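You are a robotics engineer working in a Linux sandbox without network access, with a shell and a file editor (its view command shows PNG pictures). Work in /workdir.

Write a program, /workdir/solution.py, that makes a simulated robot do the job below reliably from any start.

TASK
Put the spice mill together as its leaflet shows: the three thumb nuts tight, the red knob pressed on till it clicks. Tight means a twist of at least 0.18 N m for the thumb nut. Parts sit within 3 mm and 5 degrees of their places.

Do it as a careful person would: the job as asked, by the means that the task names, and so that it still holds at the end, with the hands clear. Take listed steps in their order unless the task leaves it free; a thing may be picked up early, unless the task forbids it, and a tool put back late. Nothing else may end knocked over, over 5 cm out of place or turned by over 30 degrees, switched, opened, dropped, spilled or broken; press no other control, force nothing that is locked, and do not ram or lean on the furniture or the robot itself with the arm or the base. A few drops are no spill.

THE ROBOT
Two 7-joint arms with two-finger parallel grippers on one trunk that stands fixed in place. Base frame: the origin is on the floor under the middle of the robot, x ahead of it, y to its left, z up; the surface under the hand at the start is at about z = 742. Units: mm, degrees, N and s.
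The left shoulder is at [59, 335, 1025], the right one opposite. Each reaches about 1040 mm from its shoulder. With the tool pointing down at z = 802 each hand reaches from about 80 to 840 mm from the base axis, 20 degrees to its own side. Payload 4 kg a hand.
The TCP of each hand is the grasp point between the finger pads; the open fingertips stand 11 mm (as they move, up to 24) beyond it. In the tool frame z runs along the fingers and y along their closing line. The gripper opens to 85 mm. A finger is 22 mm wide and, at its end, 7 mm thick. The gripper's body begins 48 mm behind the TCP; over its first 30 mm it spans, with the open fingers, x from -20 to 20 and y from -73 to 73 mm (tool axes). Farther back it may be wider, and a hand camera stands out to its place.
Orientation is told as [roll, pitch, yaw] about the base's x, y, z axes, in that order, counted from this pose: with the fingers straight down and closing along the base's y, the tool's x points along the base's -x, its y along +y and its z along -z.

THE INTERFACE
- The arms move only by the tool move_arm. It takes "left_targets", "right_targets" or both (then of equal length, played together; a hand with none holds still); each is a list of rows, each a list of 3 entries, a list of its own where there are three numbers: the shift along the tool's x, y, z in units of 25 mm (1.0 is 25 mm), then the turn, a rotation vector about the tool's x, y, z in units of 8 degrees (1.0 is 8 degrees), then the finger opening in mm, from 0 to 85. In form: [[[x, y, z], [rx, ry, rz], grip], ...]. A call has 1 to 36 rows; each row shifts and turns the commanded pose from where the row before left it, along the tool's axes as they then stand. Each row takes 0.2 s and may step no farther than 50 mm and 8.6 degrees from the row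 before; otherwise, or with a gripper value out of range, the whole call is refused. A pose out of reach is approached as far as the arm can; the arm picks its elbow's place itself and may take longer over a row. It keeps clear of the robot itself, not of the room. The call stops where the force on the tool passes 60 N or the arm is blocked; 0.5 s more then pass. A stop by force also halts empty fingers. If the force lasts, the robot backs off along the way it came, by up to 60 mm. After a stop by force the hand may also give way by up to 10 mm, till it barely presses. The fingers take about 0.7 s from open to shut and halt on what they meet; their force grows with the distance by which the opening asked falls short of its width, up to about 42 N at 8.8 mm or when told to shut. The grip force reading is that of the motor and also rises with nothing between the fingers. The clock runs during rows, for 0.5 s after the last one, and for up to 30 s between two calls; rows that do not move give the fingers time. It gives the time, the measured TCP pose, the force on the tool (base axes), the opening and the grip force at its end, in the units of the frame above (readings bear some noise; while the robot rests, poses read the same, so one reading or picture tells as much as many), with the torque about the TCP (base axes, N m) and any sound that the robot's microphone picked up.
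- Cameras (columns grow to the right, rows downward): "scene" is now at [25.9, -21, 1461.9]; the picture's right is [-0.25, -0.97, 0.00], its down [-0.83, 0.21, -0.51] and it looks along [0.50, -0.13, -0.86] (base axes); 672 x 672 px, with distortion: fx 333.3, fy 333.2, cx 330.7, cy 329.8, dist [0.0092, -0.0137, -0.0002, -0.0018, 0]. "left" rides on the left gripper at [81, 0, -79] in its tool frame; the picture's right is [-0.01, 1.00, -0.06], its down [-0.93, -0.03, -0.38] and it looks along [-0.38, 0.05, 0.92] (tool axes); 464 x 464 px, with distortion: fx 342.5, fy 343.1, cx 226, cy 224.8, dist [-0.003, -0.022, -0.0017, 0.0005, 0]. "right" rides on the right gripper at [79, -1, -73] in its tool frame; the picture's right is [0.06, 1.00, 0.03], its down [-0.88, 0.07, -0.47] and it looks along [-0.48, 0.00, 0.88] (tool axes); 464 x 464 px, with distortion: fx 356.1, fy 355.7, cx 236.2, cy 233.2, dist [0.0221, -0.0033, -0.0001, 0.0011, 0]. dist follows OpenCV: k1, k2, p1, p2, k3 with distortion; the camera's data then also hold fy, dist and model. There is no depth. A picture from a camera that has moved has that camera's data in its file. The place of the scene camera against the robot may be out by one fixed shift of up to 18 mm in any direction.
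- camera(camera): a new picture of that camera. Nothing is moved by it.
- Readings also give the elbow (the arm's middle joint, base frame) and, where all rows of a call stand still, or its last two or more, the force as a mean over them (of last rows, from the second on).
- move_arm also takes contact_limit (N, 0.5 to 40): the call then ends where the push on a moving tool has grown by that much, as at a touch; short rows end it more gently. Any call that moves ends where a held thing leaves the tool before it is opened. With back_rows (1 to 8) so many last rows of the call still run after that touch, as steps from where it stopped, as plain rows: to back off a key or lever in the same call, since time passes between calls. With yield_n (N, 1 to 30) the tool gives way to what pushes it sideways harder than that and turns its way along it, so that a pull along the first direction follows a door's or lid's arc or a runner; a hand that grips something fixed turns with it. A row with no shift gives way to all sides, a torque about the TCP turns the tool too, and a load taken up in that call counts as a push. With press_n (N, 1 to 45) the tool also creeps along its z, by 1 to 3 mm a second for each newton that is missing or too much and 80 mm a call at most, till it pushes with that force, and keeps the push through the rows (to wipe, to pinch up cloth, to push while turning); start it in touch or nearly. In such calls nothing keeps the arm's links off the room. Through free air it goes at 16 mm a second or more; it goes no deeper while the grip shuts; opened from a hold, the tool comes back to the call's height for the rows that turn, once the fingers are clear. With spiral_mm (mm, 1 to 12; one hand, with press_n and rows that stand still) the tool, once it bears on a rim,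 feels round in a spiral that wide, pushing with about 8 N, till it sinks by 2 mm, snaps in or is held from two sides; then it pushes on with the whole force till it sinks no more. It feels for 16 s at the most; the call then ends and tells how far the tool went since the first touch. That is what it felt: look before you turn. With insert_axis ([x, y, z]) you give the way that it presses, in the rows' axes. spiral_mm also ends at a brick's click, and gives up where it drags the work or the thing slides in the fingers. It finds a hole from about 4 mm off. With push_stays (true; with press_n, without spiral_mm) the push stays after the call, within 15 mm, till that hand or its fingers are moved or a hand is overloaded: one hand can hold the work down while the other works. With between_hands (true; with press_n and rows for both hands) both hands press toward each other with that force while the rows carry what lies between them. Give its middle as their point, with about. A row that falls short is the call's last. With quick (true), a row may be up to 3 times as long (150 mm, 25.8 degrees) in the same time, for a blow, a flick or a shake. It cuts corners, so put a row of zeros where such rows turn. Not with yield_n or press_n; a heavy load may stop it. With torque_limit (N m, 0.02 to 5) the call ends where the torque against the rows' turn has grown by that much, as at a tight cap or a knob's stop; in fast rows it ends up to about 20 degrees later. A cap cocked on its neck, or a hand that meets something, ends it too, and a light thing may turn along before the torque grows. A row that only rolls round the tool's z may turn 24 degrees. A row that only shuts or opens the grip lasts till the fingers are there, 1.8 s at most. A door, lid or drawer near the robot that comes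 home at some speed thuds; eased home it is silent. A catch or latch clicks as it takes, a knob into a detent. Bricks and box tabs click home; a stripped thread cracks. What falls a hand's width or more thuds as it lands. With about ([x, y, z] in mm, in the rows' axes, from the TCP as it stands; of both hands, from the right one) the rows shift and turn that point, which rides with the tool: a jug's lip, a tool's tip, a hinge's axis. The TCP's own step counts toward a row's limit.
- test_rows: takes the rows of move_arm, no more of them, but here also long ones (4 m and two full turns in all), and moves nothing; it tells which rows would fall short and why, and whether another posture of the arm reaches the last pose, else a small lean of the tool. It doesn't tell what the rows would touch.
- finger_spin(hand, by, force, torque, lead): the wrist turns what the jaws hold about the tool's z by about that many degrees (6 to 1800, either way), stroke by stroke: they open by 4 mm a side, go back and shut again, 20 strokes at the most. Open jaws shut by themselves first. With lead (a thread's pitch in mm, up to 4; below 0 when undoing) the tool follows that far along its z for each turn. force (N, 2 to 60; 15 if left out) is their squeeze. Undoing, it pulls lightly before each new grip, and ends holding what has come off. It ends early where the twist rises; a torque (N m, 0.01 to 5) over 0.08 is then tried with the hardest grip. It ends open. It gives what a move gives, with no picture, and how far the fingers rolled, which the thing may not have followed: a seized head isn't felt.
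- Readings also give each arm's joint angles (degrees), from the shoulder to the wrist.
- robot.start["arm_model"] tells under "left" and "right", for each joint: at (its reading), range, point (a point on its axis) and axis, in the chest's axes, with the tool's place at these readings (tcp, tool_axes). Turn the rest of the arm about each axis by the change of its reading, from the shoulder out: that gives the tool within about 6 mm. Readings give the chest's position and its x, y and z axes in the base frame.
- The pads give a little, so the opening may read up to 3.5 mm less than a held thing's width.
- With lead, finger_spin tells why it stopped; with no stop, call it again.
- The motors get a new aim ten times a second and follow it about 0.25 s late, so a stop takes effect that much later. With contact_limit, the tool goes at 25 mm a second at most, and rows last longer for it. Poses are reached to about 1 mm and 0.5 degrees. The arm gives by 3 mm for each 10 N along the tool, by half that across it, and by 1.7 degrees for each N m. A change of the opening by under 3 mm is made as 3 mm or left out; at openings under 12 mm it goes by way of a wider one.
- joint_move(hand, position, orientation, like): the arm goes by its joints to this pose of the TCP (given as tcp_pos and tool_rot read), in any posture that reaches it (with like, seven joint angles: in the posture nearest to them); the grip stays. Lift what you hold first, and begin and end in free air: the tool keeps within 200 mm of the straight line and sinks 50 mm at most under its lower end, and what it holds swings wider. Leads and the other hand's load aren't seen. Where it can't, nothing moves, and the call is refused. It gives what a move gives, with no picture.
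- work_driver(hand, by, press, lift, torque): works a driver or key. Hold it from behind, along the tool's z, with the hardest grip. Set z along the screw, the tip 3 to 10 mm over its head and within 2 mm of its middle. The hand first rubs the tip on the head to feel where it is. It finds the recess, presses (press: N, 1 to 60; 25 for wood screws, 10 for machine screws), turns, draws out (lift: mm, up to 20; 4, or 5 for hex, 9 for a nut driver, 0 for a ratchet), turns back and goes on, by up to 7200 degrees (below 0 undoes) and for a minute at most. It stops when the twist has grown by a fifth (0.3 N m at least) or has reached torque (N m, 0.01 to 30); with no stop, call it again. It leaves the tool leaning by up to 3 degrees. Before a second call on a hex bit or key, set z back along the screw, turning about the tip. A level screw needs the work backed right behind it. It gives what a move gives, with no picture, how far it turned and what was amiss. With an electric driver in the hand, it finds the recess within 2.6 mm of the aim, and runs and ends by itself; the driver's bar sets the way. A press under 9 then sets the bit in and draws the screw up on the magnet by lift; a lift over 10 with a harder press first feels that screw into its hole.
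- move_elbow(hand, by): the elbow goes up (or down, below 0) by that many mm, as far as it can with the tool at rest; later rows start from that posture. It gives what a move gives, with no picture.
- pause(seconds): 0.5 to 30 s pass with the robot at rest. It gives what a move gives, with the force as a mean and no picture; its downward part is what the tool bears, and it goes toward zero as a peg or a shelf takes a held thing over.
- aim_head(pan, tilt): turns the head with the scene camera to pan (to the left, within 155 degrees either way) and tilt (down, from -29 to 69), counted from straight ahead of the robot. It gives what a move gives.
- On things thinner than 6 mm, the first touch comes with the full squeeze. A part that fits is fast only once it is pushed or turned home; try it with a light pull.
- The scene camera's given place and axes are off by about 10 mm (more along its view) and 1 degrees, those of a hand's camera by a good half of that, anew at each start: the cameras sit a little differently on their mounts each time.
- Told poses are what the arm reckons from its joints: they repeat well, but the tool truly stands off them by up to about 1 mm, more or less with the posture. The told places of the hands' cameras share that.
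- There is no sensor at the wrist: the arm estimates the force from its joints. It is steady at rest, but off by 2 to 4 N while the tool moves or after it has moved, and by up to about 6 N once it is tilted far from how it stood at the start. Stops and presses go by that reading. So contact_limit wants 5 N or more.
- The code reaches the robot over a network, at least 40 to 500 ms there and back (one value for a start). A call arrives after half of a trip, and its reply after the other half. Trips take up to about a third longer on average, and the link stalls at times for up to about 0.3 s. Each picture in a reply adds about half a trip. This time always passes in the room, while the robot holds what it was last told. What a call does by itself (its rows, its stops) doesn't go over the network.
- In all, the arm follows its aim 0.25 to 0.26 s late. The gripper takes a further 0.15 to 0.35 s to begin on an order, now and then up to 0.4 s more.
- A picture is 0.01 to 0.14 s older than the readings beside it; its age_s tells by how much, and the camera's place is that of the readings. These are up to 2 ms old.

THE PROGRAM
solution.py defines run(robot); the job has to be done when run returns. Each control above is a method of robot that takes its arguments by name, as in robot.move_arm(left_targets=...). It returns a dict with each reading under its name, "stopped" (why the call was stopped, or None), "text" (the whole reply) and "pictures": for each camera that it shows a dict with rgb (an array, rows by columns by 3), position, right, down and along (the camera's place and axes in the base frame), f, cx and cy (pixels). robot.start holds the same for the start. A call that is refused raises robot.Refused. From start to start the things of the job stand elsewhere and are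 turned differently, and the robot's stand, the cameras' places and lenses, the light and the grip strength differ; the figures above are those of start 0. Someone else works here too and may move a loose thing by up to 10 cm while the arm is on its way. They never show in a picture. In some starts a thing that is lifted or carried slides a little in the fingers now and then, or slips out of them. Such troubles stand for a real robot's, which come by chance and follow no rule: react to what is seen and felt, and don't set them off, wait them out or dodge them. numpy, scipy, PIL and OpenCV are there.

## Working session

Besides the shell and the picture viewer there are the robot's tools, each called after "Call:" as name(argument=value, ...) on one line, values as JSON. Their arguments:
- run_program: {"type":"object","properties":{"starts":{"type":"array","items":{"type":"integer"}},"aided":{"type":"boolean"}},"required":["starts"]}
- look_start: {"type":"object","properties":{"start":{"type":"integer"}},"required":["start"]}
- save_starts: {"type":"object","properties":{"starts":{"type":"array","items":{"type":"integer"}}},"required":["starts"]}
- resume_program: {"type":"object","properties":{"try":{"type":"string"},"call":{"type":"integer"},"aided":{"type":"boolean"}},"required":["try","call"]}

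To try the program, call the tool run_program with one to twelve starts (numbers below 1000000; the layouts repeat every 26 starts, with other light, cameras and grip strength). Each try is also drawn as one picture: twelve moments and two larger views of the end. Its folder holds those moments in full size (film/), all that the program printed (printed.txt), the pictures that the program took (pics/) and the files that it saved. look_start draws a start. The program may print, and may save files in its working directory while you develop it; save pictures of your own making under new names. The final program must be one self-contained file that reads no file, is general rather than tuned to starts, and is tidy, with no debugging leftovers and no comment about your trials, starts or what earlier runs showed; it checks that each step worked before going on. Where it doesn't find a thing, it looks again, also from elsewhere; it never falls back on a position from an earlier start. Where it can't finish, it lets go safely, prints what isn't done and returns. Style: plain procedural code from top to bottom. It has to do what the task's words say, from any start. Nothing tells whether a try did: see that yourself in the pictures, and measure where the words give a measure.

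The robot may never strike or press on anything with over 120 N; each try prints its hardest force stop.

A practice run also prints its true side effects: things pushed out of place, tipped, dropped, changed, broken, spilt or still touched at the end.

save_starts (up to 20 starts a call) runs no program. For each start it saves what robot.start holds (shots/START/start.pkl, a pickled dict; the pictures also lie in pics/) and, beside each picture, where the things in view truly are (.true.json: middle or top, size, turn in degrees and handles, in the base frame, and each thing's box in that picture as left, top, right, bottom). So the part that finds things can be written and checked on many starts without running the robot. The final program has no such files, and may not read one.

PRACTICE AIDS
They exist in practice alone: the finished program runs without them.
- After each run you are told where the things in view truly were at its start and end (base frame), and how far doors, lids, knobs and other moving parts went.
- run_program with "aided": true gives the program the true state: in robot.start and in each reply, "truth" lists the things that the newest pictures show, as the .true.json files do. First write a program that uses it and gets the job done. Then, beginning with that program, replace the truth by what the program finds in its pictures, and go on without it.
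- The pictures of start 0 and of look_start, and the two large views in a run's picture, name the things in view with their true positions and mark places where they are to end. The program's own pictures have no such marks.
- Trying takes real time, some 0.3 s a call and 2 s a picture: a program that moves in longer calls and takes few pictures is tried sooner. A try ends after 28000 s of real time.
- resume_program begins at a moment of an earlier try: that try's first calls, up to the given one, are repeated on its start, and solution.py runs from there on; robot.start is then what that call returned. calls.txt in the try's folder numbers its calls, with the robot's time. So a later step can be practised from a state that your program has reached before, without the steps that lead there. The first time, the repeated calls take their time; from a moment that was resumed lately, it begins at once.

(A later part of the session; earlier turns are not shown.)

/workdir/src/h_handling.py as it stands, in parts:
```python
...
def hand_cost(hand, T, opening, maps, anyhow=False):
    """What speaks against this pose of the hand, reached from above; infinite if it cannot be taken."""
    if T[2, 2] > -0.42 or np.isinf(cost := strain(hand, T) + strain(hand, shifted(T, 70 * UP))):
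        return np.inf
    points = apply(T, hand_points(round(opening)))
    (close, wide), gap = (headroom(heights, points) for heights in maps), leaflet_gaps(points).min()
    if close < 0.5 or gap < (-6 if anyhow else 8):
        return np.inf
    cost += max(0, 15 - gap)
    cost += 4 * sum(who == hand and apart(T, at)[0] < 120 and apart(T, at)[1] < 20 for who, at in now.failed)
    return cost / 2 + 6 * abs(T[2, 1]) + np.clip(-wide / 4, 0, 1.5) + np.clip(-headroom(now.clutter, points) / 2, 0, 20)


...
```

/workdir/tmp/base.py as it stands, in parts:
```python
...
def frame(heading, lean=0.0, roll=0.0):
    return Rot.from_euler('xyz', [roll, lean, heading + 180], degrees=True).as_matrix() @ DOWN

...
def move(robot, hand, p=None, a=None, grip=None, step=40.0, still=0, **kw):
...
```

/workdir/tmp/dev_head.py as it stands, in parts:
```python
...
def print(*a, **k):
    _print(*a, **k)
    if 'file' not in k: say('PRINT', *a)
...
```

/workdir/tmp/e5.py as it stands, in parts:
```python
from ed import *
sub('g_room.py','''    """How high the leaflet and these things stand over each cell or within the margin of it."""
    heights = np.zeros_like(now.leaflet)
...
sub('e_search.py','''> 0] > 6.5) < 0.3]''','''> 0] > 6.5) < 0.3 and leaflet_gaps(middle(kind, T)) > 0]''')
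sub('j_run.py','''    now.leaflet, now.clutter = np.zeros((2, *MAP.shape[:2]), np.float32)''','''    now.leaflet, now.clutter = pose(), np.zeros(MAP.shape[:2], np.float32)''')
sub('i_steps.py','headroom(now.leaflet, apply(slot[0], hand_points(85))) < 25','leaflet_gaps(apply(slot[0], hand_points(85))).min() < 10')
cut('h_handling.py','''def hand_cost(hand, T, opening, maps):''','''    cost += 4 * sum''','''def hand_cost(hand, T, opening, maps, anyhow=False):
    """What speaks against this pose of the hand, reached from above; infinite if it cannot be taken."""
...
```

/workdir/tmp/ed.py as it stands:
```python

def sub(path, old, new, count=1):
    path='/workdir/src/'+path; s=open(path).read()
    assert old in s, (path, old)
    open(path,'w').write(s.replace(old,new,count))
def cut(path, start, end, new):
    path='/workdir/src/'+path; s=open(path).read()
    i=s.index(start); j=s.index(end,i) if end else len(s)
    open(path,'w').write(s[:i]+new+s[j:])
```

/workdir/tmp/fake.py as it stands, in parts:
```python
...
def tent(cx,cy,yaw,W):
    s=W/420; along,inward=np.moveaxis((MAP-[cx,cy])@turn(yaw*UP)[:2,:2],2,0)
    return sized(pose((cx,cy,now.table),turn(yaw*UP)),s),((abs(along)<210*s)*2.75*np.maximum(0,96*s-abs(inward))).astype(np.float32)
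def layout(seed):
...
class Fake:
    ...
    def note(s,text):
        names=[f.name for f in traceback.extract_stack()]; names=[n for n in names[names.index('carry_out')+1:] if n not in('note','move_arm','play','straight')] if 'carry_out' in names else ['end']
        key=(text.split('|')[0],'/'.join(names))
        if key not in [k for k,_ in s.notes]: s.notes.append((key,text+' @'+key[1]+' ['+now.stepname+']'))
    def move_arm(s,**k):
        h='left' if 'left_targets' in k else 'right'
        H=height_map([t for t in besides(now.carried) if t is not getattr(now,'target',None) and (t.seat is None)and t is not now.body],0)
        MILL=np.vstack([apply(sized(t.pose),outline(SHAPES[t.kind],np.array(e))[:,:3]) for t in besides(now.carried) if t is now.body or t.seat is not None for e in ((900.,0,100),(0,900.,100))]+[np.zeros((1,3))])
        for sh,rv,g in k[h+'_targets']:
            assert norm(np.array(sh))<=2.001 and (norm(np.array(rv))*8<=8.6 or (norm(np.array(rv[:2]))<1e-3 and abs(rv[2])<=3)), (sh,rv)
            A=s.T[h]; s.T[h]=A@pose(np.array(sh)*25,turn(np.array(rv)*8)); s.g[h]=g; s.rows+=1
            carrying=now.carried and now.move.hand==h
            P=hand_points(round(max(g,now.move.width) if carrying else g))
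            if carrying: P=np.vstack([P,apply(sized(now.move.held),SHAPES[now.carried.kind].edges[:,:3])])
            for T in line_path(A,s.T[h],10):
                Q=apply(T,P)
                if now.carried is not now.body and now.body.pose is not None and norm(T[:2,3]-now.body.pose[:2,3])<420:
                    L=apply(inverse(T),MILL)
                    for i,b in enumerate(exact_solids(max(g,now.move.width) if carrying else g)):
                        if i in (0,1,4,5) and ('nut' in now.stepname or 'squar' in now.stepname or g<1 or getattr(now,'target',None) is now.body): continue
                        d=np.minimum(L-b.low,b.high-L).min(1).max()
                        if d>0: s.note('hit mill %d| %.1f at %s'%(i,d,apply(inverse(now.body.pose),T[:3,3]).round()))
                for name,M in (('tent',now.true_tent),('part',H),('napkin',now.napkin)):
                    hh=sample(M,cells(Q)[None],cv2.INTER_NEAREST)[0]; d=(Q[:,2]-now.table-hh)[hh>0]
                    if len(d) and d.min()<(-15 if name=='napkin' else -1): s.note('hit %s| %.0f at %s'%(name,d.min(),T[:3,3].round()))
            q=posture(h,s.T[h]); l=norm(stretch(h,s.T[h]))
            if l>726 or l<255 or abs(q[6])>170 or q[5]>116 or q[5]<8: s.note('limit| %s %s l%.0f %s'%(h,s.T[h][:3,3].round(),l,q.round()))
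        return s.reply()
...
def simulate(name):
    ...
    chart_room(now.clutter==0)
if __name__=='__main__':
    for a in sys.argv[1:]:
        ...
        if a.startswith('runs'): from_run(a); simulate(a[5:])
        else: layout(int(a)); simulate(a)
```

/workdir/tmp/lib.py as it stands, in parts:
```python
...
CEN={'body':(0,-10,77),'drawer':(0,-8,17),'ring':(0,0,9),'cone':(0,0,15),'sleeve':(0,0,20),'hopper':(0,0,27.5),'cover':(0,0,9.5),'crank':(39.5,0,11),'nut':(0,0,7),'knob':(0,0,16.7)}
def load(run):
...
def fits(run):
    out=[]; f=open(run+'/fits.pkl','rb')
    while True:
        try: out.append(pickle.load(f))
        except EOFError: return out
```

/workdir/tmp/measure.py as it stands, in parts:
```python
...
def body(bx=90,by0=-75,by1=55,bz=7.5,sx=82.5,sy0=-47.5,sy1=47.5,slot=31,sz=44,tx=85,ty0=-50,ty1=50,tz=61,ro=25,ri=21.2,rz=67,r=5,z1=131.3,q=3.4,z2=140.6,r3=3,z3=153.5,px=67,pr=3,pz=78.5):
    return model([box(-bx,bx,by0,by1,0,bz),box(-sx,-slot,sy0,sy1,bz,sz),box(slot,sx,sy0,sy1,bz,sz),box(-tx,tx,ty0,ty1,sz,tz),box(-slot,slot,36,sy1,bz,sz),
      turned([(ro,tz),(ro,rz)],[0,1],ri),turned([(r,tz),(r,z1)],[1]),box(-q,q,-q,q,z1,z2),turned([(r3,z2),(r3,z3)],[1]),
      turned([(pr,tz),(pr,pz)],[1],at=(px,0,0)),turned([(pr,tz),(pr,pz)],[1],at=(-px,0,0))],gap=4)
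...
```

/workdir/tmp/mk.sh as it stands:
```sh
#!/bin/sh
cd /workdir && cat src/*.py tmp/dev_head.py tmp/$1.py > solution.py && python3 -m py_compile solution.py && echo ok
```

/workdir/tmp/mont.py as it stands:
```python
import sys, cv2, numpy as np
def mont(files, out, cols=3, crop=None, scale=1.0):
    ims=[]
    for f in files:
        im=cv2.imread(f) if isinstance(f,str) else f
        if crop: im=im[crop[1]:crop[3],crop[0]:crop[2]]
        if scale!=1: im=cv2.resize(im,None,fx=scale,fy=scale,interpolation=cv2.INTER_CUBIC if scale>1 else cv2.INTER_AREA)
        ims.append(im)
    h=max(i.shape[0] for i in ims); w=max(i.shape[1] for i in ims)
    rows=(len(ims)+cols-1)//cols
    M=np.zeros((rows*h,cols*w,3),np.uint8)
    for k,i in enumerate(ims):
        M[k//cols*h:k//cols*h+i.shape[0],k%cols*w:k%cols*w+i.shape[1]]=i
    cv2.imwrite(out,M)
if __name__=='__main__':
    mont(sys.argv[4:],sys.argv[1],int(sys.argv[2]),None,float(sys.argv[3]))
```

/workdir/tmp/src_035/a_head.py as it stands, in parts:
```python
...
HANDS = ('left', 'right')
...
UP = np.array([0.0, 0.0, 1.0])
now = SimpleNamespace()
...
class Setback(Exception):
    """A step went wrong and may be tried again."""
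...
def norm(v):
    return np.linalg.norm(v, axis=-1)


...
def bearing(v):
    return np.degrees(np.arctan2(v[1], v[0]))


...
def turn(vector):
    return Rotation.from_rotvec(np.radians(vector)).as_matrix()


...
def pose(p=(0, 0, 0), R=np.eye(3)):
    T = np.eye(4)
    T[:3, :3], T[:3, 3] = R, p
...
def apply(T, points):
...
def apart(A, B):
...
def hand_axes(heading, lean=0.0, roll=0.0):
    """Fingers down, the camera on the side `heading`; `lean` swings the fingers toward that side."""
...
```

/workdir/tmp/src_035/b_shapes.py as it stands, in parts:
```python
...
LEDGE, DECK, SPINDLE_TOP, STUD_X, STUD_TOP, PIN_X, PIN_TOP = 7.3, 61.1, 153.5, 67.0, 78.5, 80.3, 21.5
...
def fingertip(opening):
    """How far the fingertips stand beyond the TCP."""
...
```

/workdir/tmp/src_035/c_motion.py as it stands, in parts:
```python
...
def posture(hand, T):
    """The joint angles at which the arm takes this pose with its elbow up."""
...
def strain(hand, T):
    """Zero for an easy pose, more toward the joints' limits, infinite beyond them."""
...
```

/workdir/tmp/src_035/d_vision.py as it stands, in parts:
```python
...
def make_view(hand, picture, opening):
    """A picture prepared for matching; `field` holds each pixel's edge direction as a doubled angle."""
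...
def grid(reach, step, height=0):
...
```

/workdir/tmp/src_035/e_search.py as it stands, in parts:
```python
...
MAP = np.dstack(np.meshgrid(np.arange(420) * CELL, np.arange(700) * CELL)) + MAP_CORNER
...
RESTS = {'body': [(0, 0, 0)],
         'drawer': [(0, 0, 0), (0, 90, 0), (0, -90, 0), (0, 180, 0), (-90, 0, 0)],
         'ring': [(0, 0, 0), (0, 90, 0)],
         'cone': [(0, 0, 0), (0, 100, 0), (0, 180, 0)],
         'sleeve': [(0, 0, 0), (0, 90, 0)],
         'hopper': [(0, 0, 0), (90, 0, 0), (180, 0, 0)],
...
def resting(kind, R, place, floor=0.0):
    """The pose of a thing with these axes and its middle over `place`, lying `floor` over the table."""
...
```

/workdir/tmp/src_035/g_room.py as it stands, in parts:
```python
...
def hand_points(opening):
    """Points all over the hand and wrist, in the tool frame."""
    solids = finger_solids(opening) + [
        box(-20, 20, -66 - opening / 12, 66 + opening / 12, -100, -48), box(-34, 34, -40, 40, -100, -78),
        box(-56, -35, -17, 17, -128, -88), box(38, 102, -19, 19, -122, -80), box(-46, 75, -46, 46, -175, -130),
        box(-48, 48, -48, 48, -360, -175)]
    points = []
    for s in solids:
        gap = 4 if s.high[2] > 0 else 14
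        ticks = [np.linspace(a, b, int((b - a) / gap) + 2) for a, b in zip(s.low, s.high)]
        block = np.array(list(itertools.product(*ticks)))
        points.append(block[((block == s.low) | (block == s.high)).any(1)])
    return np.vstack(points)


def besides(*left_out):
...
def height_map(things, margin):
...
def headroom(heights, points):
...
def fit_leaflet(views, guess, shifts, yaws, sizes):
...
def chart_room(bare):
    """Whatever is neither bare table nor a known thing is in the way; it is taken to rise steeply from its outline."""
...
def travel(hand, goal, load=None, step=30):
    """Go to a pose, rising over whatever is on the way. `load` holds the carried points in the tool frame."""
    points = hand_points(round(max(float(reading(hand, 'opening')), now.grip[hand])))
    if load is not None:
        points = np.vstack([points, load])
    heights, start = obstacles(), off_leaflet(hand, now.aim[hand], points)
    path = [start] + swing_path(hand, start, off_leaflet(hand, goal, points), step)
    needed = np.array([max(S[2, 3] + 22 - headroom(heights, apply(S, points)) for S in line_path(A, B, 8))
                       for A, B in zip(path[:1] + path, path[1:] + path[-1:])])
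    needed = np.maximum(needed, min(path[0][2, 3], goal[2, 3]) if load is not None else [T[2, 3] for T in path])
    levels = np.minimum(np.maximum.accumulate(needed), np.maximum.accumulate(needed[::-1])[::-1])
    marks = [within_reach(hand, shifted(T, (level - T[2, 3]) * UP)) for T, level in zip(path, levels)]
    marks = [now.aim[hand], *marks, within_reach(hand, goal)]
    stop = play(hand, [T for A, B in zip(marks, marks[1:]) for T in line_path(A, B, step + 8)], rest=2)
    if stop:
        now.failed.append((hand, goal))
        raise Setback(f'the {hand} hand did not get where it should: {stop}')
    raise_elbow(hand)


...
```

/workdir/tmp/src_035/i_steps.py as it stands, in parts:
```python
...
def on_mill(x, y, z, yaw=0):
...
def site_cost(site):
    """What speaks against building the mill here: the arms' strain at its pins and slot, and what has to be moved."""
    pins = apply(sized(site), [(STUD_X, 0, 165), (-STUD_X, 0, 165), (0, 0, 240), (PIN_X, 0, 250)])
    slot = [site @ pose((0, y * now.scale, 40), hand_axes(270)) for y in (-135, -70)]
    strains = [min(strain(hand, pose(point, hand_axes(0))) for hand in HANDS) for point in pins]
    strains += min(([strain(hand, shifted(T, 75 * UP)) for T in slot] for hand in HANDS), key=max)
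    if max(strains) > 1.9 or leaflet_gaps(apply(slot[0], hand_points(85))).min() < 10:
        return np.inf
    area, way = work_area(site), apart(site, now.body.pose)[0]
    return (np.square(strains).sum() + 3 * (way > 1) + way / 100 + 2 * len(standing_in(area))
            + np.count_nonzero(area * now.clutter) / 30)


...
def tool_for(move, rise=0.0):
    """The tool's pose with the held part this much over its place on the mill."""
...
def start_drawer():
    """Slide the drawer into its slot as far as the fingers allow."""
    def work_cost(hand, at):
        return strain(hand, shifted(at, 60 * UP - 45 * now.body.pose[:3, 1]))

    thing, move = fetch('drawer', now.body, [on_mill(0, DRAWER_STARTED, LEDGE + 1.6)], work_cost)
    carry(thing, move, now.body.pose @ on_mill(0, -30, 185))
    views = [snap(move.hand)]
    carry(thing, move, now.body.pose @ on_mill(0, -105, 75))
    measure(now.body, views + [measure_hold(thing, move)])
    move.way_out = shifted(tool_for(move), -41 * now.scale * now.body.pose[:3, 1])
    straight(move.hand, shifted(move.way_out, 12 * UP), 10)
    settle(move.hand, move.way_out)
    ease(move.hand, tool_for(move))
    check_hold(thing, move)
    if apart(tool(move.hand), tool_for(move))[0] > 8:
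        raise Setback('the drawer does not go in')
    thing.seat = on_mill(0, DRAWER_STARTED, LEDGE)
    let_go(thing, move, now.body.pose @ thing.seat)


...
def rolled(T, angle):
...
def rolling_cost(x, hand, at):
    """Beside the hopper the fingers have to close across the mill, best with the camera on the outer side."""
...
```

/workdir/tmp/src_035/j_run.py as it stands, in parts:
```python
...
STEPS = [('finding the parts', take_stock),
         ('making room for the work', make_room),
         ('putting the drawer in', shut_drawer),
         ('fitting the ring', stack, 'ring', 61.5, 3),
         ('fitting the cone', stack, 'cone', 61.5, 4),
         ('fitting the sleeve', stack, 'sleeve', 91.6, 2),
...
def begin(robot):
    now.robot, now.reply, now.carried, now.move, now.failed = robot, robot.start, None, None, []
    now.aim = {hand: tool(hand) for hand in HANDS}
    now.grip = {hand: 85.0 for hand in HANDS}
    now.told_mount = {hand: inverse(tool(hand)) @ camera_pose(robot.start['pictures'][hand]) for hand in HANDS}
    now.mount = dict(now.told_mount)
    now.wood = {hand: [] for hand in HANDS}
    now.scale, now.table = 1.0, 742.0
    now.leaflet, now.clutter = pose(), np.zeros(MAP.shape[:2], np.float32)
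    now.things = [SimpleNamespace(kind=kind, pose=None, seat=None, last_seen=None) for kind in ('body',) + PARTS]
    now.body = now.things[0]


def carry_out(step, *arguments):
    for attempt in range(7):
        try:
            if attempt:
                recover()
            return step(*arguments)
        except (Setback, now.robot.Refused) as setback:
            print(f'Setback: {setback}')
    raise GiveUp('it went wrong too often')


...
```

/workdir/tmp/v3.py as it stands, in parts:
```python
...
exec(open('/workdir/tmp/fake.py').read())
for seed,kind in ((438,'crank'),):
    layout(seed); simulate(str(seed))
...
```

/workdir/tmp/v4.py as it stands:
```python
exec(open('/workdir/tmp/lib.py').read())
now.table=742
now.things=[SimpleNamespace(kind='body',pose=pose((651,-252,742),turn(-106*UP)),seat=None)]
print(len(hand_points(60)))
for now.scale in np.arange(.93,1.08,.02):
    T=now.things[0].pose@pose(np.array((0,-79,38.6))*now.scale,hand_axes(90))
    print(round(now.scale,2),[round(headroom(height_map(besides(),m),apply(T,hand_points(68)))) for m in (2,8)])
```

```bash
cd /workdir/tmp && python3 - <<'EOF'
from ed import *
sub('g_room.py','''    """Points all over the hand and wrist, in the tool frame."""''','''    """Points all over the hand and wrist (tool frame), so close that the spindle cannot pass between them."""''')
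sub('g_room.py',"gap = 4 if s.high[2] > 0 else 14","gap = 4 if s.high[2] > 0 else 6.5")
sub('h_handling.py',"""    if close < 0.5 or gap < (-6 if anyhow else 8):
        return np.inf
    cost += max(0, 15 - gap)
    cost += 4 * sum(who == hand and apart(T, at)[0] < 120 and apart(T, at)[1] < 20 for who, at in now.failed)
""","""    failures = sum(who == hand and apart(T, at)[0] < 120 and apart(T, at)[1] < 20 for who, at in now.failed)
    if close < 0.5 or gap < (-6 if anyhow else 8) or failures > 2:
        return np.inf
    cost += max(0, 15 - gap) + 4 * failures
""")
sub('g_room.py',"""    if stop:
        now.failed.append((hand, goal))
""","""    if stop:
        now.failed += [] if 'left the tool' in stop else [(hand, goal)]
""")
sub('i_steps.py',"""        raise Setback('the drawer does not go in')
""","""        now.failed.append((move.hand, tool_for(move)))
        raise Setback('the drawer does not go in')
""")
sub('j_run.py',"""def carry_out(step, *arguments):
""","""def carry_out(step, *arguments):
    now.failed = []
""")
sub('j_run.py',"now.robot, now.reply, now.carried, now.move, now.failed = robot, robot.start, None, None, []","now.robot, now.reply, now.carried, now.move = robot, robot.start, None, None")
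s=open('fake.py').read()
s=s.replace("if d>0: s.note('hit mill","if d>(4 if i<8 and 'room' in now.stepname else 1 if i<8 and 'drawer' in now.stepname else 0): s.note('hit mill")
open('fake.py','w').write(s)
EOF
cd ..; python3 tmp/v4.py; (timeout 570 python3 tmp/fake.py $(seq 500 520) > tmp/f1.txt &  timeout 570 python3 tmp/fake.py $(seq 521 541) > tmp/f2.txt; wait); cat tmp/f1.txt tmp/f2.txt | grep -v limit | cut -c1-150
```

```text
6376
0.93 [-27, -27]
0.95 [-29, -29]
0.97 [-31, -31]
0.99 [-34, -34]
1.01 [-36, -36]
1.03 [-38, -38]
1.05 [-41, -41]
1.07 [-43, -43]
500 ok 15 dra dra dra rin con sle hop nut nut cov cov cra nut kno kno rows 2681 21s
501 ok 16 nut dra dra rin con sle hop nut nut cov cra nut nut kno kno kno rows 2601 26s
502 ok 15 dra dra rin con sle hop nut nut cov cra nut nut kno kno kno rows 2589 25s
503 ok 13 dra rin con sle hop nut nut cov cra nut kno kno kno rows 2529 24s 
504 ok 14 dra rin con sle hop nut nut nut cov cra nut nut kno kno rows 2551 25s
505 ok 14 dra dra rin con sle hop nut nut cov cra nut62 nut kno kno rows 2566 24s
506 ok 14 dra dra rin con sle hop nut nut nut cov cra nut kno kno rows 2700 23s
507 ok 16 sle dra rin con sle hop nut nut cov cra cra nut nut kno kno kno rows 2721 27s 
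508 ok 15 dra dra rin con sle hop nut nut cov cov cra nut45 nut kno kno rows 2550 24s
509 ok 13 dra dra rin con sle hop nut nut cov cra nut kno kno rows 2381 22s
510 ok 13 dra dra rin con sle hop nut nut cov cra nut kno kno rows 2379 19s
511 ok 14 cra dra dra rin con sle hop nut nut cov cra nut kno kno rows 2655 31s
512 ok 14 dra dra rin con sle hop nut nut cov cra nut kno50 kno kno rows 2544 28s
513 ok 16 dra rin con sle hop nut nut nut cov cra cra nut nut kno kno kno rows 2901 29s
514 ok 14 dra rin con sle hop nut nut cov cra nut nut kno kno kno rows 2756 28s
515 ok 17 dra45 dra rin con sle hop nut nut nut cov cov cra nut nut kno kno kno rows 2982 50s
516 FAIL fitting the crank: no hand can get at the crank 8 dra rin con sle hop nut nut cov rows 1325 19s
517 ok 13 rin dra rin con sle hop nut nut cov cra nut kno kno rows 2543 25s
518 ok 14 dra dra rin con sle hop nut nut cov cra nut nut kno kno rows 2443 24s 
519 ok 13 dra rin con sle hop nut nut cov cra nut nut kno kno rows 2303 24s
520 ok 15 dra dra rin con sle hop nut nut cov cra nut nut kno kno kno rows 2652 27s
521 ok 16 kno dra rin con sle hop nut nut nut nut cov cra nut nut kno kno rows 2760 25s
522 ok 13 dra rin con sle hop nut nut cov cra cra nut kno kno rows 2314 20s 
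523 ok 14 nut dra dra rin con sle hop nut nut cov cra nut kno kno rows 2413 25s
524 ok 14 dra rin con sle hop nut nut cov cra cra nut nut kno kno rows 2494 28s
525 ok 13 dra dra rin con sle hop nut nut cov cra nut kno kno rows 2401 21s
526 ok 14 dra rin con sle hop nut nut nut cov cra nut nut kno kno rows 2482 23s
527 ok 13 dra rin con sle hop nut nut cov cra cra nut kno kno rows 2514 25s
528 ok 13 nut dra rin con sle hop nut nut cov cra nut kno kno rows 2343 21s
529 FAIL screwing the first nut on: the nut cannot be held the way it has to go on 11 dra rin con sle hop nut nut nut nut nut nut rows 1226 96s
530 ok 12 dra rin con sle hop nut nut cov cra nut kno kno rows 2409 23s
531 ok 12 dra rin con sle hop nut nut cov cra nut kno kno rows 2429 22s
532 ok 16 dra dra rin con sle hop nut nut nut cov cov cra nut nut kno kno rows 2685 27s 
533 ok 16 cov dra dra rin con sle hop nut nut cov cra cra nut nut kno kno rows 2730 27s
534 ok 15 con dra rin con sle hop nut nut cov cra nut nut kno kno kno rows 2642 29s
535 ok 15 dra dra rin con sle hop nut nut nut cov cra nut nut kno kno rows 2533 23s
536 ok 16 dra dra rin con sle hop nut nut cov cra cra nut nut kno kno kno rows 2596 31s
537 ok 13 dra rin con sle hop nut nut cov cra nut nut kno kno rows 2305 23s
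538 ok 12 dra rin con sle hop nut nut cov cra nut kno kno rows 2500 25s
539 ok 17 dra dra rin con sle hop nut nut nut cov cra cra nut45 nut kno kno kno rows 2671 36s
```

```bash
cd /workdir; cat > tmp/v5.py <<'EOF'
__name__='x'
exec(open('/workdir/tmp/fake.py').read())
layout(529); print(now.body.pose[:3,3], site_cost(now.body.pose)); STEPS[7:]=[]; simulate('529x')
print(now.body.pose[:3,3],bearing(now.body.pose[:3,0]),now.scale, site_cost(now.body.pose))
maps=[height_map(besides(),m) for m in (2,8)]
for x in (-STUD_X,STUD_X):
  for h in HANDS:
    for yaw in (0,180):
        T=now.body.pose@pose(on_mill(x,0,70.5)[:3,3]+fingertip(26)*UP,hand_axes(yaw))
        print(x,h,yaw,T[:3,3],hand_cost(h,T,34,maps),rolling_cost(x,h,T),[ (round(strain(h,rolled(T,a)),1),round(posture(h,rolled(T,a))[6])) for a in (-35,0,35)],[headroom(m,apply(T,hand_points(round(25.6*now.scale+8)))) for m in maps])
EOF
python3 tmp/v5.py; sed -i "s/((438,'crank'),)/((516,'crank'),)/" tmp/v3.py; python3 tmp/v3.py | uniq | head -30;python3 tmp/mont.py tmp/m.png 1 1 tmp/fk/529.png tmp/fk/516.png
```

```text
[652.52 -44.59 738.08] inf
529x ok 5 dra rin con sle hop rows 873 8s
[ 652.52 -104.59  738.08] -133.8495952197646 0.9469826609610568 4.199642394206824
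-67.0 left 0 [696.48 -58.83 829.09] inf inf [(inf, 67), (inf, 102), (inf, 137)] [np.float64(9.388738592772256), np.float64(4.559129675535928)]
-67.0 left 180 [696.48 -58.83 829.09] inf inf [(inf, -113), (inf, -78), (inf, -43)] [np.float64(9.388738592772256), np.float64(4.559129675535928)]
-67.0 right 0 [696.48 -58.83 829.09] inf inf [(np.float64(1.3), -122), (np.float64(2.0), -157), (inf, 168)] [np.float64(9.388738592772256), np.float64(4.559129675535928)]
-67.0 right 180 [696.48 -58.83 829.09] inf 1.0658938289186362 [(np.float64(1.1), 58), (np.float64(1.1), 23), (np.float64(1.1), -12)] [np.float64(9.388738592772256), np.float64(4.559129675535928)]
67.0 left 0 [ 608.57 -150.35  829.09] inf inf [(inf, 57), (inf, 92), (inf, 127)] [np.float64(9.388738592772256), np.float64(4.559129675535928)]
67.0 left 180 [ 608.57 -150.35  829.09] inf inf [(inf, -123), (inf, -88), (inf, -53)] [np.float64(9.388738592772256), np.float64(4.559129675535928)]
67.0 right 0 [ 608.57 -150.35  829.09] 0.848435815693273 inf [(np.float64(0.1), -117), (np.float64(0.8), -152), (inf, 173)] [np.float64(9.388738592772256), np.float64(4.559129675535928)]
67.0 right 180 [ 608.57 -150.35  829.09] 1.252823746412999e-16 1.5 [(0.0, 63), (0.0, 28), (0.0, -7)] [np.float64(9.388738592772256), np.float64(4.559129675535928)]
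516 FAIL fitting the crank: no hand can get at the crank 8 dra rin con sle hop nut nut cov rows 1325 20s
[ 972.27 -351.67  743.43] [-0.94  0.35  0.  ] [0. 0. 1.] gap 44.40700593622964 [946.87 -98.43 743.43]
right -20 40 12 2.4 inf -36
right -20 30 12 5.0 inf -40
right 160 30 12 2.6 inf -40
right 160 40 12 3.3 inf -36
right -20 50 20 2.5 inf -41
right -20 55 20 4.5 inf -41
right -20 45 20 5.3 inf -40
```

View /workdir/tmp/m.png

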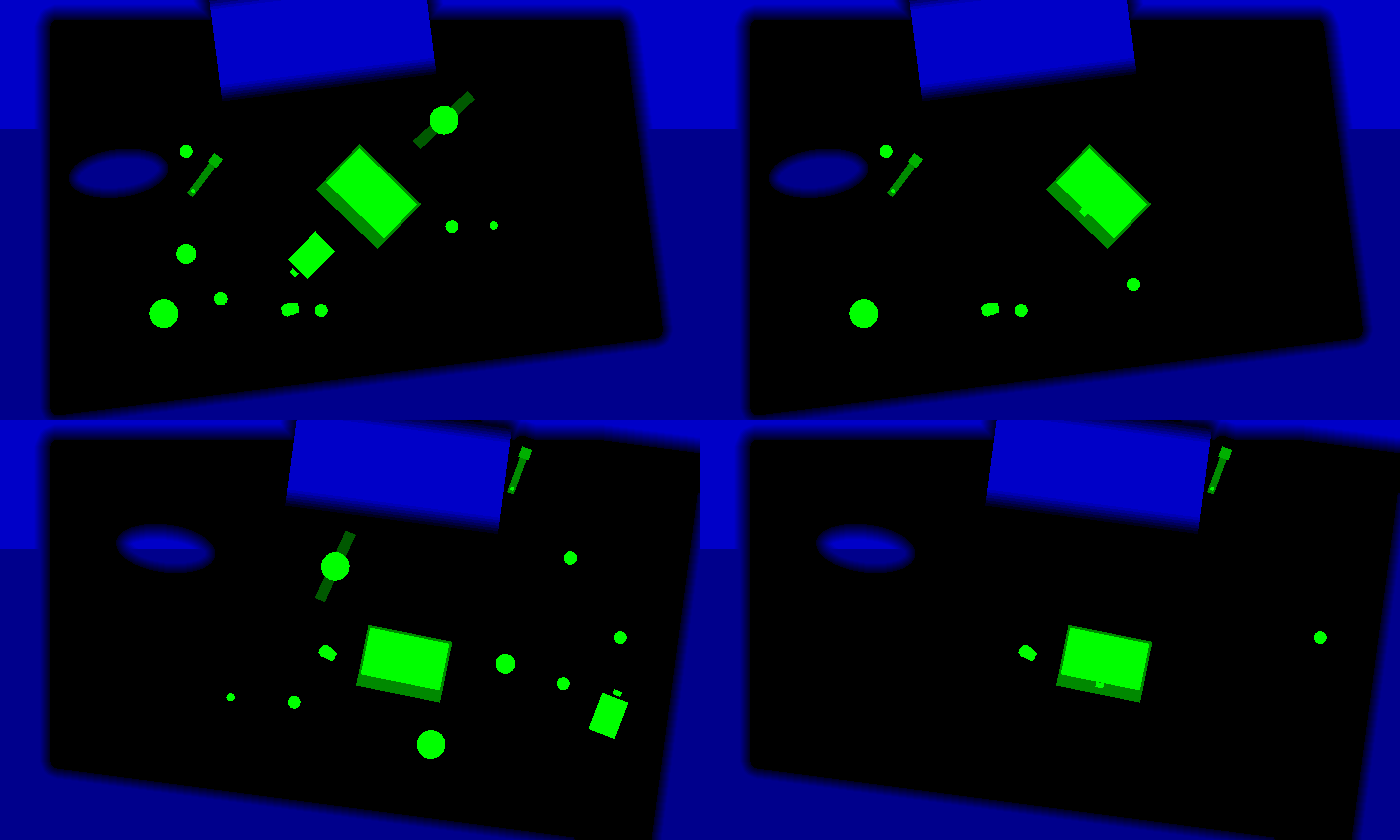

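```bash
cd /workdir/tmp && python3 - <<'EOF'
from ed import *
sub('i_steps.py',"[(STUD_X, 0, 165), (-STUD_X, 0, 165), (0, 0, 240), (PIN_X, 0, 250)]","[(STUD_X, 0, 200), (-STUD_X, 0, 200), (0, 0, 265), (PIN_X, 0, 275)]")
EOF
cd ..; ls shots/5/pics; python3 -c "
import json; d=json.load(open('shots/5/pics/000_scene.true.json')); print(str(d)[:1500])"; for r in runs/0[23]*; do [ -f $r/cp_01.pkl ] && echo -n "${r#runs/} "; done
```

```text
000_left.json
000_left.png
000_left.true.json
000_right.json
000_right.png
000_right.true.json
000_scene.json
000_scene.png
000_scene.true.json
{'time_s': 0.0, 'things': [{'name': 'spice mill body', 'centre': [687.0, -89.0, 827.0], 'size': [184.0, 133.0, 158.0], 'yaw': 81.0, 'tilt': 0, 'foot_top_z': [748.0, 905.0], 'box': [294, 291, 351, 340]}, {'name': 'mill drawer', 'centre': [606.0, 121.0, 765.0], 'size': [59.0, 100.0, 35.0], 'yaw': -95.0, 'tilt': 0, 'foot_top_z': [748.0, 783.0], 'box': [248, 333, 271, 364]}, {'name': 'grinding ring', 'centre': [516.0, -91.0, 757.0], 'size': [41.0, 41.0, 18.0], 'yaw': -91.0, 'tilt': 0, 'foot_top_z': [748.0, 766.0], 'box': [325, 357, 339, 372]}, {'name': 'grinding cone', 'centre': [797.0, -158.0, 763.0], 'size': [27.0, 27.0, 31.0], 'yaw': 119.0, 'tilt': 0, 'foot_top_z': [748.0, 779.0], 'box': [333, 292, 341, 303]}, {'name': 'brass hopper', 'centre': [383.0, -212.0, 776.0], 'size': [160.0, 60.0, 56.0], 'yaw': -135.0, 'tilt': 0, 'foot_top_z': [748.0, 804.0], 'box': [357, 379, 414, 419]}, {'name': 'spindle sleeve', 'centre': [832.0, 38.0, 768.0], 'size': [16.0, 16.0, 41.0], 'yaw': 19.0, 'tilt': 0, 'foot_top_z': [748.0, 789.0], 'box': [279, 291, 285, 302]}, {'name': 'hopper cover', 'centre': [720.0, 76.0, 758.0], 'size': [60.0, 60.0, 19.0], 'yaw': -136.0, 'tilt': 0, 'foot_top_z': [748.0, 767.0], 'box': [264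, 316, 283, 329]}, {'name': 'crank', 'centre': [747.0, -365.0, 759.0], 'size': [103.0, 23.0, 23.0], 'yaw': 100.0, 'tilt': 0, 'foot_top_z': [748.0, 770.0], 'box': [382, 295, 409, 307]}, {'name': 'thumb nut', 'centre': [642.0, -244.0, 755.0], 'size': [27.0, 27.0, 14.0], 'yaw': -39.0, '
026_start0 026_start1 026_start10 026_start12 026_start3 026_start5 026_start6 026_start7 027_start0 027_start11 027_start2 027_start3 027_start4 027_start6 027_start8 027_start9 028_start1 028_start10 028_start12 028_start4 028_start5 028_start6 028_start7 028_start9 029_start27 029_start28 029_start29 029_start31 029_start33 029_start34 029_start36 029_start37 033_start13 033_start14 033_start16 034_start13 034_start14 034_start15 034_start16 034_start17 034_start18 
```

Call:
save_starts(starts=[13,14,15,16,17,18,19,20,21,22,23,24,25])

```text
shots/13: start.pkl, pics/000_scene.true.json, pics/000_right.true.json, pics/000_left.true.json
shots/14: start.pkl, pics/000_scene.true.json, pics/000_right.true.json, pics/000_left.true.json
shots/15: start.pkl, pics/000_scene.true.json, pics/000_right.true.json, pics/000_left.true.json
shots/16: start.pkl, pics/000_scene.true.json, pics/000_right.true.json, pics/000_left.true.json
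shots/17: start.pkl, pics/000_scene.true.json, pics/000_right.true.json, pics/000_left.true.json
shots/18: start.pkl, pics/000_scene.true.json, pics/000_right.true.json, pics/000_left.true.json
shots/19: start.pkl, pics/000_scene.true.json, pics/000_right.true.json, pics/000_left.true.json
shots/20: start.pkl, pics/000_scene.true.json, pics/000_right.true.json, pics/000_left.true.json
shots/21: start.pkl, pics/000_scene.true.json, pics/000_right.true.json, pics/000_left.true.json
shots/22: start.pkl, pics/000_scene.true.json, pics/000_right.true.json, pics/000_left.true.json
shots/23: start.pkl, pics/000_scene.true.json, pics/000_right.true.json, pics/000_left.true.json
shots/24: start.pkl, pics/000_scene.true.json, pics/000_right.true.json, pics/000_left.true.json
shots/25: start.pkl, pics/000_scene.true.json, pics/000_right.true.json, pics/000_left.true.json
```

```bash
cd /workdir; cat > tmp/v6.py <<'EOF'
exec(open('/workdir/tmp/lib.py').read())
out={}
for n in range(26):
    things={}
    for f in glob.glob('shots/%d/pics/*.true.json'%n):
        for t in json.load(open(f))['things']: things[(t['name'],tuple(t['centre']))]=t
    ts=list(things.values())
    parts=[t for t in ts if t['name'].split()[-1] in CEN]
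    extra={k:next((t for t in ts if k in t['name']),None) for k in ('mill leaflet','napkin')}
    for k in extra:
        if extra[k] is None:
            for run in sorted(glob.glob('runs/0[23]*_start%d'%n))[::-1]:
                if os.path.exists(run+'/fits.pkl'):
                    extra[k]=extra[k] or next((t for f in fits(run) for t in f['truth'] if k in t['name']),None)
    if extra['mill leaflet'] is None:
        run=sorted(glob.glob('runs/03[56]*_start%d'%n))
        if run:
            run=run[0]; now.table=parts[0]['foot_top_z'][0]; now.mount={h:np.eye(4) for h in HANDS+('scene',)}; now.told_mount=now.mount
            def pv(f,o=85):
                p=json.load(open(f[:-3]+'json')); p['rgb']=cv2.imread(f)[:,:,::-1]
                return make_view(f.split('_')[-1][:-4],p,o)
            pics=sorted((f for f in glob.glob(run+'/pics/*.png') if '/000_' not in f),key=lambda f:int(os.path.basename(f).split('_')[0]))
            S=pv([f for f in pics if 'scene' in f][0]); V=[pv(f) for f in pics[8:20]]
            T = pose((830, 0, now.table), turn(-90 * UP) @ turn((70, 0, 0)))
            anywhere = np.array(list(itertools.product(range(-200, 201, 8), range(-560, 561, 8), [0])))
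            _, T = fit_leaflet([S], T, anywhere, range(-18, 19, 3), np.linspace(0.88, 1.12, 9))
            s, T = fit_leaflet(V, T, grid(75, 2.5), range(-8, 9), np.linspace(0.93, 1.07, 13))
            T=T @ pose(R=turn((-70, 0, 0))) @ pose((0, 96, 0))
            extra['mill leaflet']=dict(centre=T[:3,3].round().tolist(),yaw=round(bearing(T[:3,0])),size=[round(420*norm(T[:3,0]))],fit=round(s,2))
    L=extra['mill leaflet']
    print(n,len(parts),L and (L['centre'],L['yaw'],L['size'][0],L.get('fit')),extra['napkin'] and extra['napkin']['centre'],flush=True)
    out[n]=(parts,extra)
pickle.dump(out,open('tmp/layouts.pkl','wb'))
EOF
timeout 570 python3 tmp/v6.py
```

```text
0 12 ([926.0, -34.0, 879.0], -91.0, 434.0, None) [702.0, 405.0, 767.0]
1 12 ([960.0, -22.0, 872.0], -83.0, 421.0, None) [706.0, 473.0, 763.0]
2 12 ([955.0, 23.0, 857.0], -87.0, 401.0, None) [710.0, 494.0, 755.0]
3 12 ([931.0, 117.0, 859.0], -82.0, 390.0, None) [660.0, 528.0, 761.0]
4 12 ([880.0, -119.0, 885.0], -90.0, 438.0, None) [648.0, 316.0, 772.0]
5 12 ([972.0, -134.0, 870.0], -95.0, 388.0, None) [773.0, 358.0, 773.0]
6 12 ([934.0, 7.0, 874.0], -83.0, 442.0, None) [648.0, 442.0, 759.0]
7 12 ([956.0, -30.0, 862.0], -89.0, 413.0, None) [720.0, 403.0, 756.0]
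8 12 ([942.0, -136.0, 889.0], -95.0, 447.0, None) [733.0, 340.0, 773.0]
9 12 ([970.0, 57.0, 887.0], -84.0, 449.0, None) [693.0, 465.0, 770.0]
10 12 ([887.0, -99.0, 880.0], -90.0, 439.0, None) [662.0, 348.0, 766.0]
11 12 ([921.0, -108.0, 863.0], -94.0, 398.0, None) [726.0, 398.0, 762.0]
12 12 ([933.0, -115.0, 885.0], -93.0, 435.0, None) [712.0, 327.0, 772.0]
13 12 ([895.0, 65.0, 862.0], -90.0, 391.0, None) [667.0, 441.0, 763.0]
14 12 ([893.0, -42.0, 857.0], -90.0, 390.0, None) [657.0, 391.0, 758.0]
15 12 ([881.0, -283.0, 867.0], -89.0, 391.0, None) [685.0, 187.0, 768.0]
16 12 ([914.0, -140.0, 873.0], -97.0, 395.0, None) [738.0, 378.0, 773.0]
17 12 ([901.0, -40.0, 877.0], -89.0, 406.0, None) [664.0, 393.0, 773.0]
18 12 ([900.0, 20.0, 875.0], -89.0, 413.0, None) [644.0, 448.0, 769.0]
19 12 ([908.0, -90.0, 743.0], -88, 404, np.float64(0.55)) [650.0, 325.0, 767.0]
20 12 ([948.0, -240.0, 746.0], -93, 393, np.float64(0.56)) None
21 12 ([941.0, -50.0, 747.0], -91, 452, np.float64(0.6)) [715.0, 375.0, 771.0]
22 12 ([923.0, -55.0, 733.0], -84, 458, np.float64(0.51)) [652.0, 355.0, 758.0]
23 12 ([929.0, -128.0, 891.0], -96.0, 452.0, None) [747.0, 330.0, 773.0]
24 12 ([983.0, -17.0, 743.0], -88, 445, np.float64(0.61)) [725.0, 429.0, 768.0]
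25 12 ([916.0, -66.0, 745.0], -87, 443, np.float64(0.55)) [663.0, 388.0, 769.0]
```

```bash
cd /workdir; python3 - <<'EOF'
s=open('tmp/fake.py').read()
s=s.replace("if __name__=='__main__':","""def real_layout(n,variant):
    rng=np.random.default_rng(n*100+variant); U=rng.uniform
    parts,extra=pickle.load(open('/workdir/tmp/layouts.pkl','rb'))[n]; t=extra['mill leaflet']; off=U(-8,8,2)
    now.scale=U(.93,1.07); now.table=U(731,750); cx,cy=t['centre'][:2]+off
    now.leaflet,now.true_tent=tent(cx+2,cy,t['yaw'],420*U(.93,1.07))
    L=(MAP-[cx,cy])@turn((t['yaw']+90)*UP)[:2,:2]; c=(extra['napkin'] or dict(centre=(cx-200,cy+470)))['centre']
    napkin=((MAP[...,0]-c[0]-12)/48)**2+((MAP[...,1]-c[1]+8)/105)**2<1
    table=(L[...,0]<105)&(L[...,0]>-690)&(L[...,1]>-600)&(MAP[...,1]<600)&(MAP[...,0]<1000)
    now.things=[]
    for p in parts:
        k=p['name'].split()[-1]; yaw=U(0,360) if k=='knob' or (variant%2 and k=='drawer') else p['yaw']
        now.things.append(SimpleNamespace(kind=k,pose=resting(k,turn(yaw*UP)@turn(RESTS[k][0]),p['centre'][:2]+off),seat=None,last_seen=None))
    now.things.sort(key=lambda t:t.kind!='body'); now.body=now.things[0]
    now.napkin=np.float32(napkin*50)
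    chart_room(table&~napkin&(now.true_tent==0))
if __name__=='__main__':""")
s=s.replace("        else: layout(int(a))","        elif '.' in a: real_layout(*map(int,a.split('.'))); simulate(a)\n        else: layout(int(a))")
open('tmp/fake.py','w').write(s)
EOF
nohup python3 tmp/fake.py $(for v in 0 2; do for n in $(seq 0 25); do echo $n.$v; done; done) > tmp/f1.txt 2>&1 &
nohup python3 tmp/fake.py $(for v in 1 3; do for n in $(seq 0 25); do echo $n.$v; done; done) > tmp/f2.txt 2>&1 &
sh tmp/mk.sh full
```

```text
ok
```

Call:
run_program(starts=[20,46], aided=true)

```text
start 20: the program ran to its end; ended at 1732 s after 660 calls; force stops 0; side effects: none; picture: runs/039_start20/film.png
truly, at the start (base frame, mm): spice mill body middle [641.0, -249.0, 826.0], turned -106.0 degrees; mill drawer middle [537.0, -75.0, 764.0], turned 45.0 degrees; grinding ring middle [549.0, -402.0, 755.0], turned 86.0 degrees; grinding cone middle [659.0, 48.0, 761.0], turned -105.0 degrees; brass hopper middle [683.0, -469.0, 775.0], turned 94.0 degrees; spindle sleeve middle [765.0, -256.0, 767.0], turned -86.0 degrees; hopper cover middle [748.0, -99.0, 756.0], turned 161.0 degrees; crank middle [408.0, -250.0, 757.0], turned 74.0 degrees; thumb nut middle [721.0, 12.0, 753.0], turned 165.0 degrees; thumb nut middle [510.0, -264.0, 753.0], turned -7.0 degrees; thumb nut middle [784.0, -383.0, 753.0], turned 75.0 degrees; crank knob middle [422.0, 61.0, 758.0], turned 155.0 degrees
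truly, at the end (base frame, mm): spice mill body middle [641.0, -249.0, 826.0], turned -106.0 degrees; mill drawer middle [638.0, -247.0, 772.0], turned -106.0 degrees; brass hopper middle [652.0, -251.0, 840.0], turned 74.0 degrees; hopper cover middle [652.0, -252.0, 872.0], turned 130.0 degrees; crank middle [640.0, -291.0, 895.0], turned -107.0 degrees; thumb nut middle [632.0, -319.0, 823.0], turned -25.0 degrees; thumb nut middle [670.0, -184.0, 823.0], turned -64.0 degrees; thumb nut middle [651.0, -251.0, 902.0], turned 6.0 degrees; crank knob middle [628.0, -332.0, 910.0], turned 59.0 degrees; red napkin middle [746.0, 234.0, 770.0], its own corners [[801.0, 321.0, 747.0], [726.0, 265.0, 746.0], [721.0, 123.0, 746.0], [803.0, 269.0, 746.0]], 17% lying open
Setback: the drawer is no longer where it was
The mill is put together: the three nuts are tight and the knob has clicked.

start 46: the program ran to its end; ended at 1813 s after 765 calls; force stops 0; side effects: none; picture: runs/039_start46/film.png
truly, at the start (base frame, mm): spice mill body middle [641.0, -249.0, 826.0], turned -106.0 degrees; mill drawer middle [537.0, -75.0, 764.0], turned 45.0 degrees; grinding ring middle [549.0, -402.0, 755.0], turned 86.0 degrees; grinding cone middle [659.0, 48.0, 761.0], turned -105.0 degrees; brass hopper middle [683.0, -469.0, 775.0], turned 94.0 degrees; spindle sleeve middle [765.0, -256.0, 767.0], turned -86.0 degrees; hopper cover middle [748.0, -99.0, 756.0], turned 161.0 degrees; crank middle [408.0, -250.0, 757.0], turned 74.0 degrees; thumb nut middle [721.0, 12.0, 753.0], turned 165.0 degrees; thumb nut middle [510.0, -264.0, 753.0], turned -7.0 degrees; thumb nut middle [784.0, -383.0, 753.0], turned 75.0 degrees; crank knob middle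 [422.0, 61.0, 758.0], turned 155.0 degrees
truly, at the end (base frame, mm): spice mill body middle [642.0, -249.0, 826.0], turned -106.0 degrees; mill drawer middle [639.0, -248.0, 772.0], turned -106.0 degrees; brass hopper middle [652.0, -252.0, 840.0], turned 74.0 degrees; hopper cover middle [652.0, -252.0, 872.0], turned 128.0 degrees; crank middle [641.0, -291.0, 895.0], turned -106.0 degrees; thumb nut middle [633.0, -319.0, 823.0], turned 1.0 degrees; thumb nut middle [671.0, -184.0, 823.0], turned -40.0 degrees; thumb nut middle [652.0, -252.0, 902.0], turned -63.0 degrees; crank knob middle [629.0, -332.0, 910.0], turned -167.0 degrees; red napkin middle [746.0, 234.0, 770.0], its own corners [[801.0, 321.0, 747.0], [726.0, 265.0, 746.0], [721.0, 122.0, 746.0], [803.0, 268.0, 746.0]], 17% lying open
Setback: the right hand did not get where it should: stopped in row 13 (right hand): the held thing left the tool; the commanded pose is now the measured one
Setback: the drawer is not in the fingers
The mill is put together: the three nuts are tight and the knob has clicked.
```

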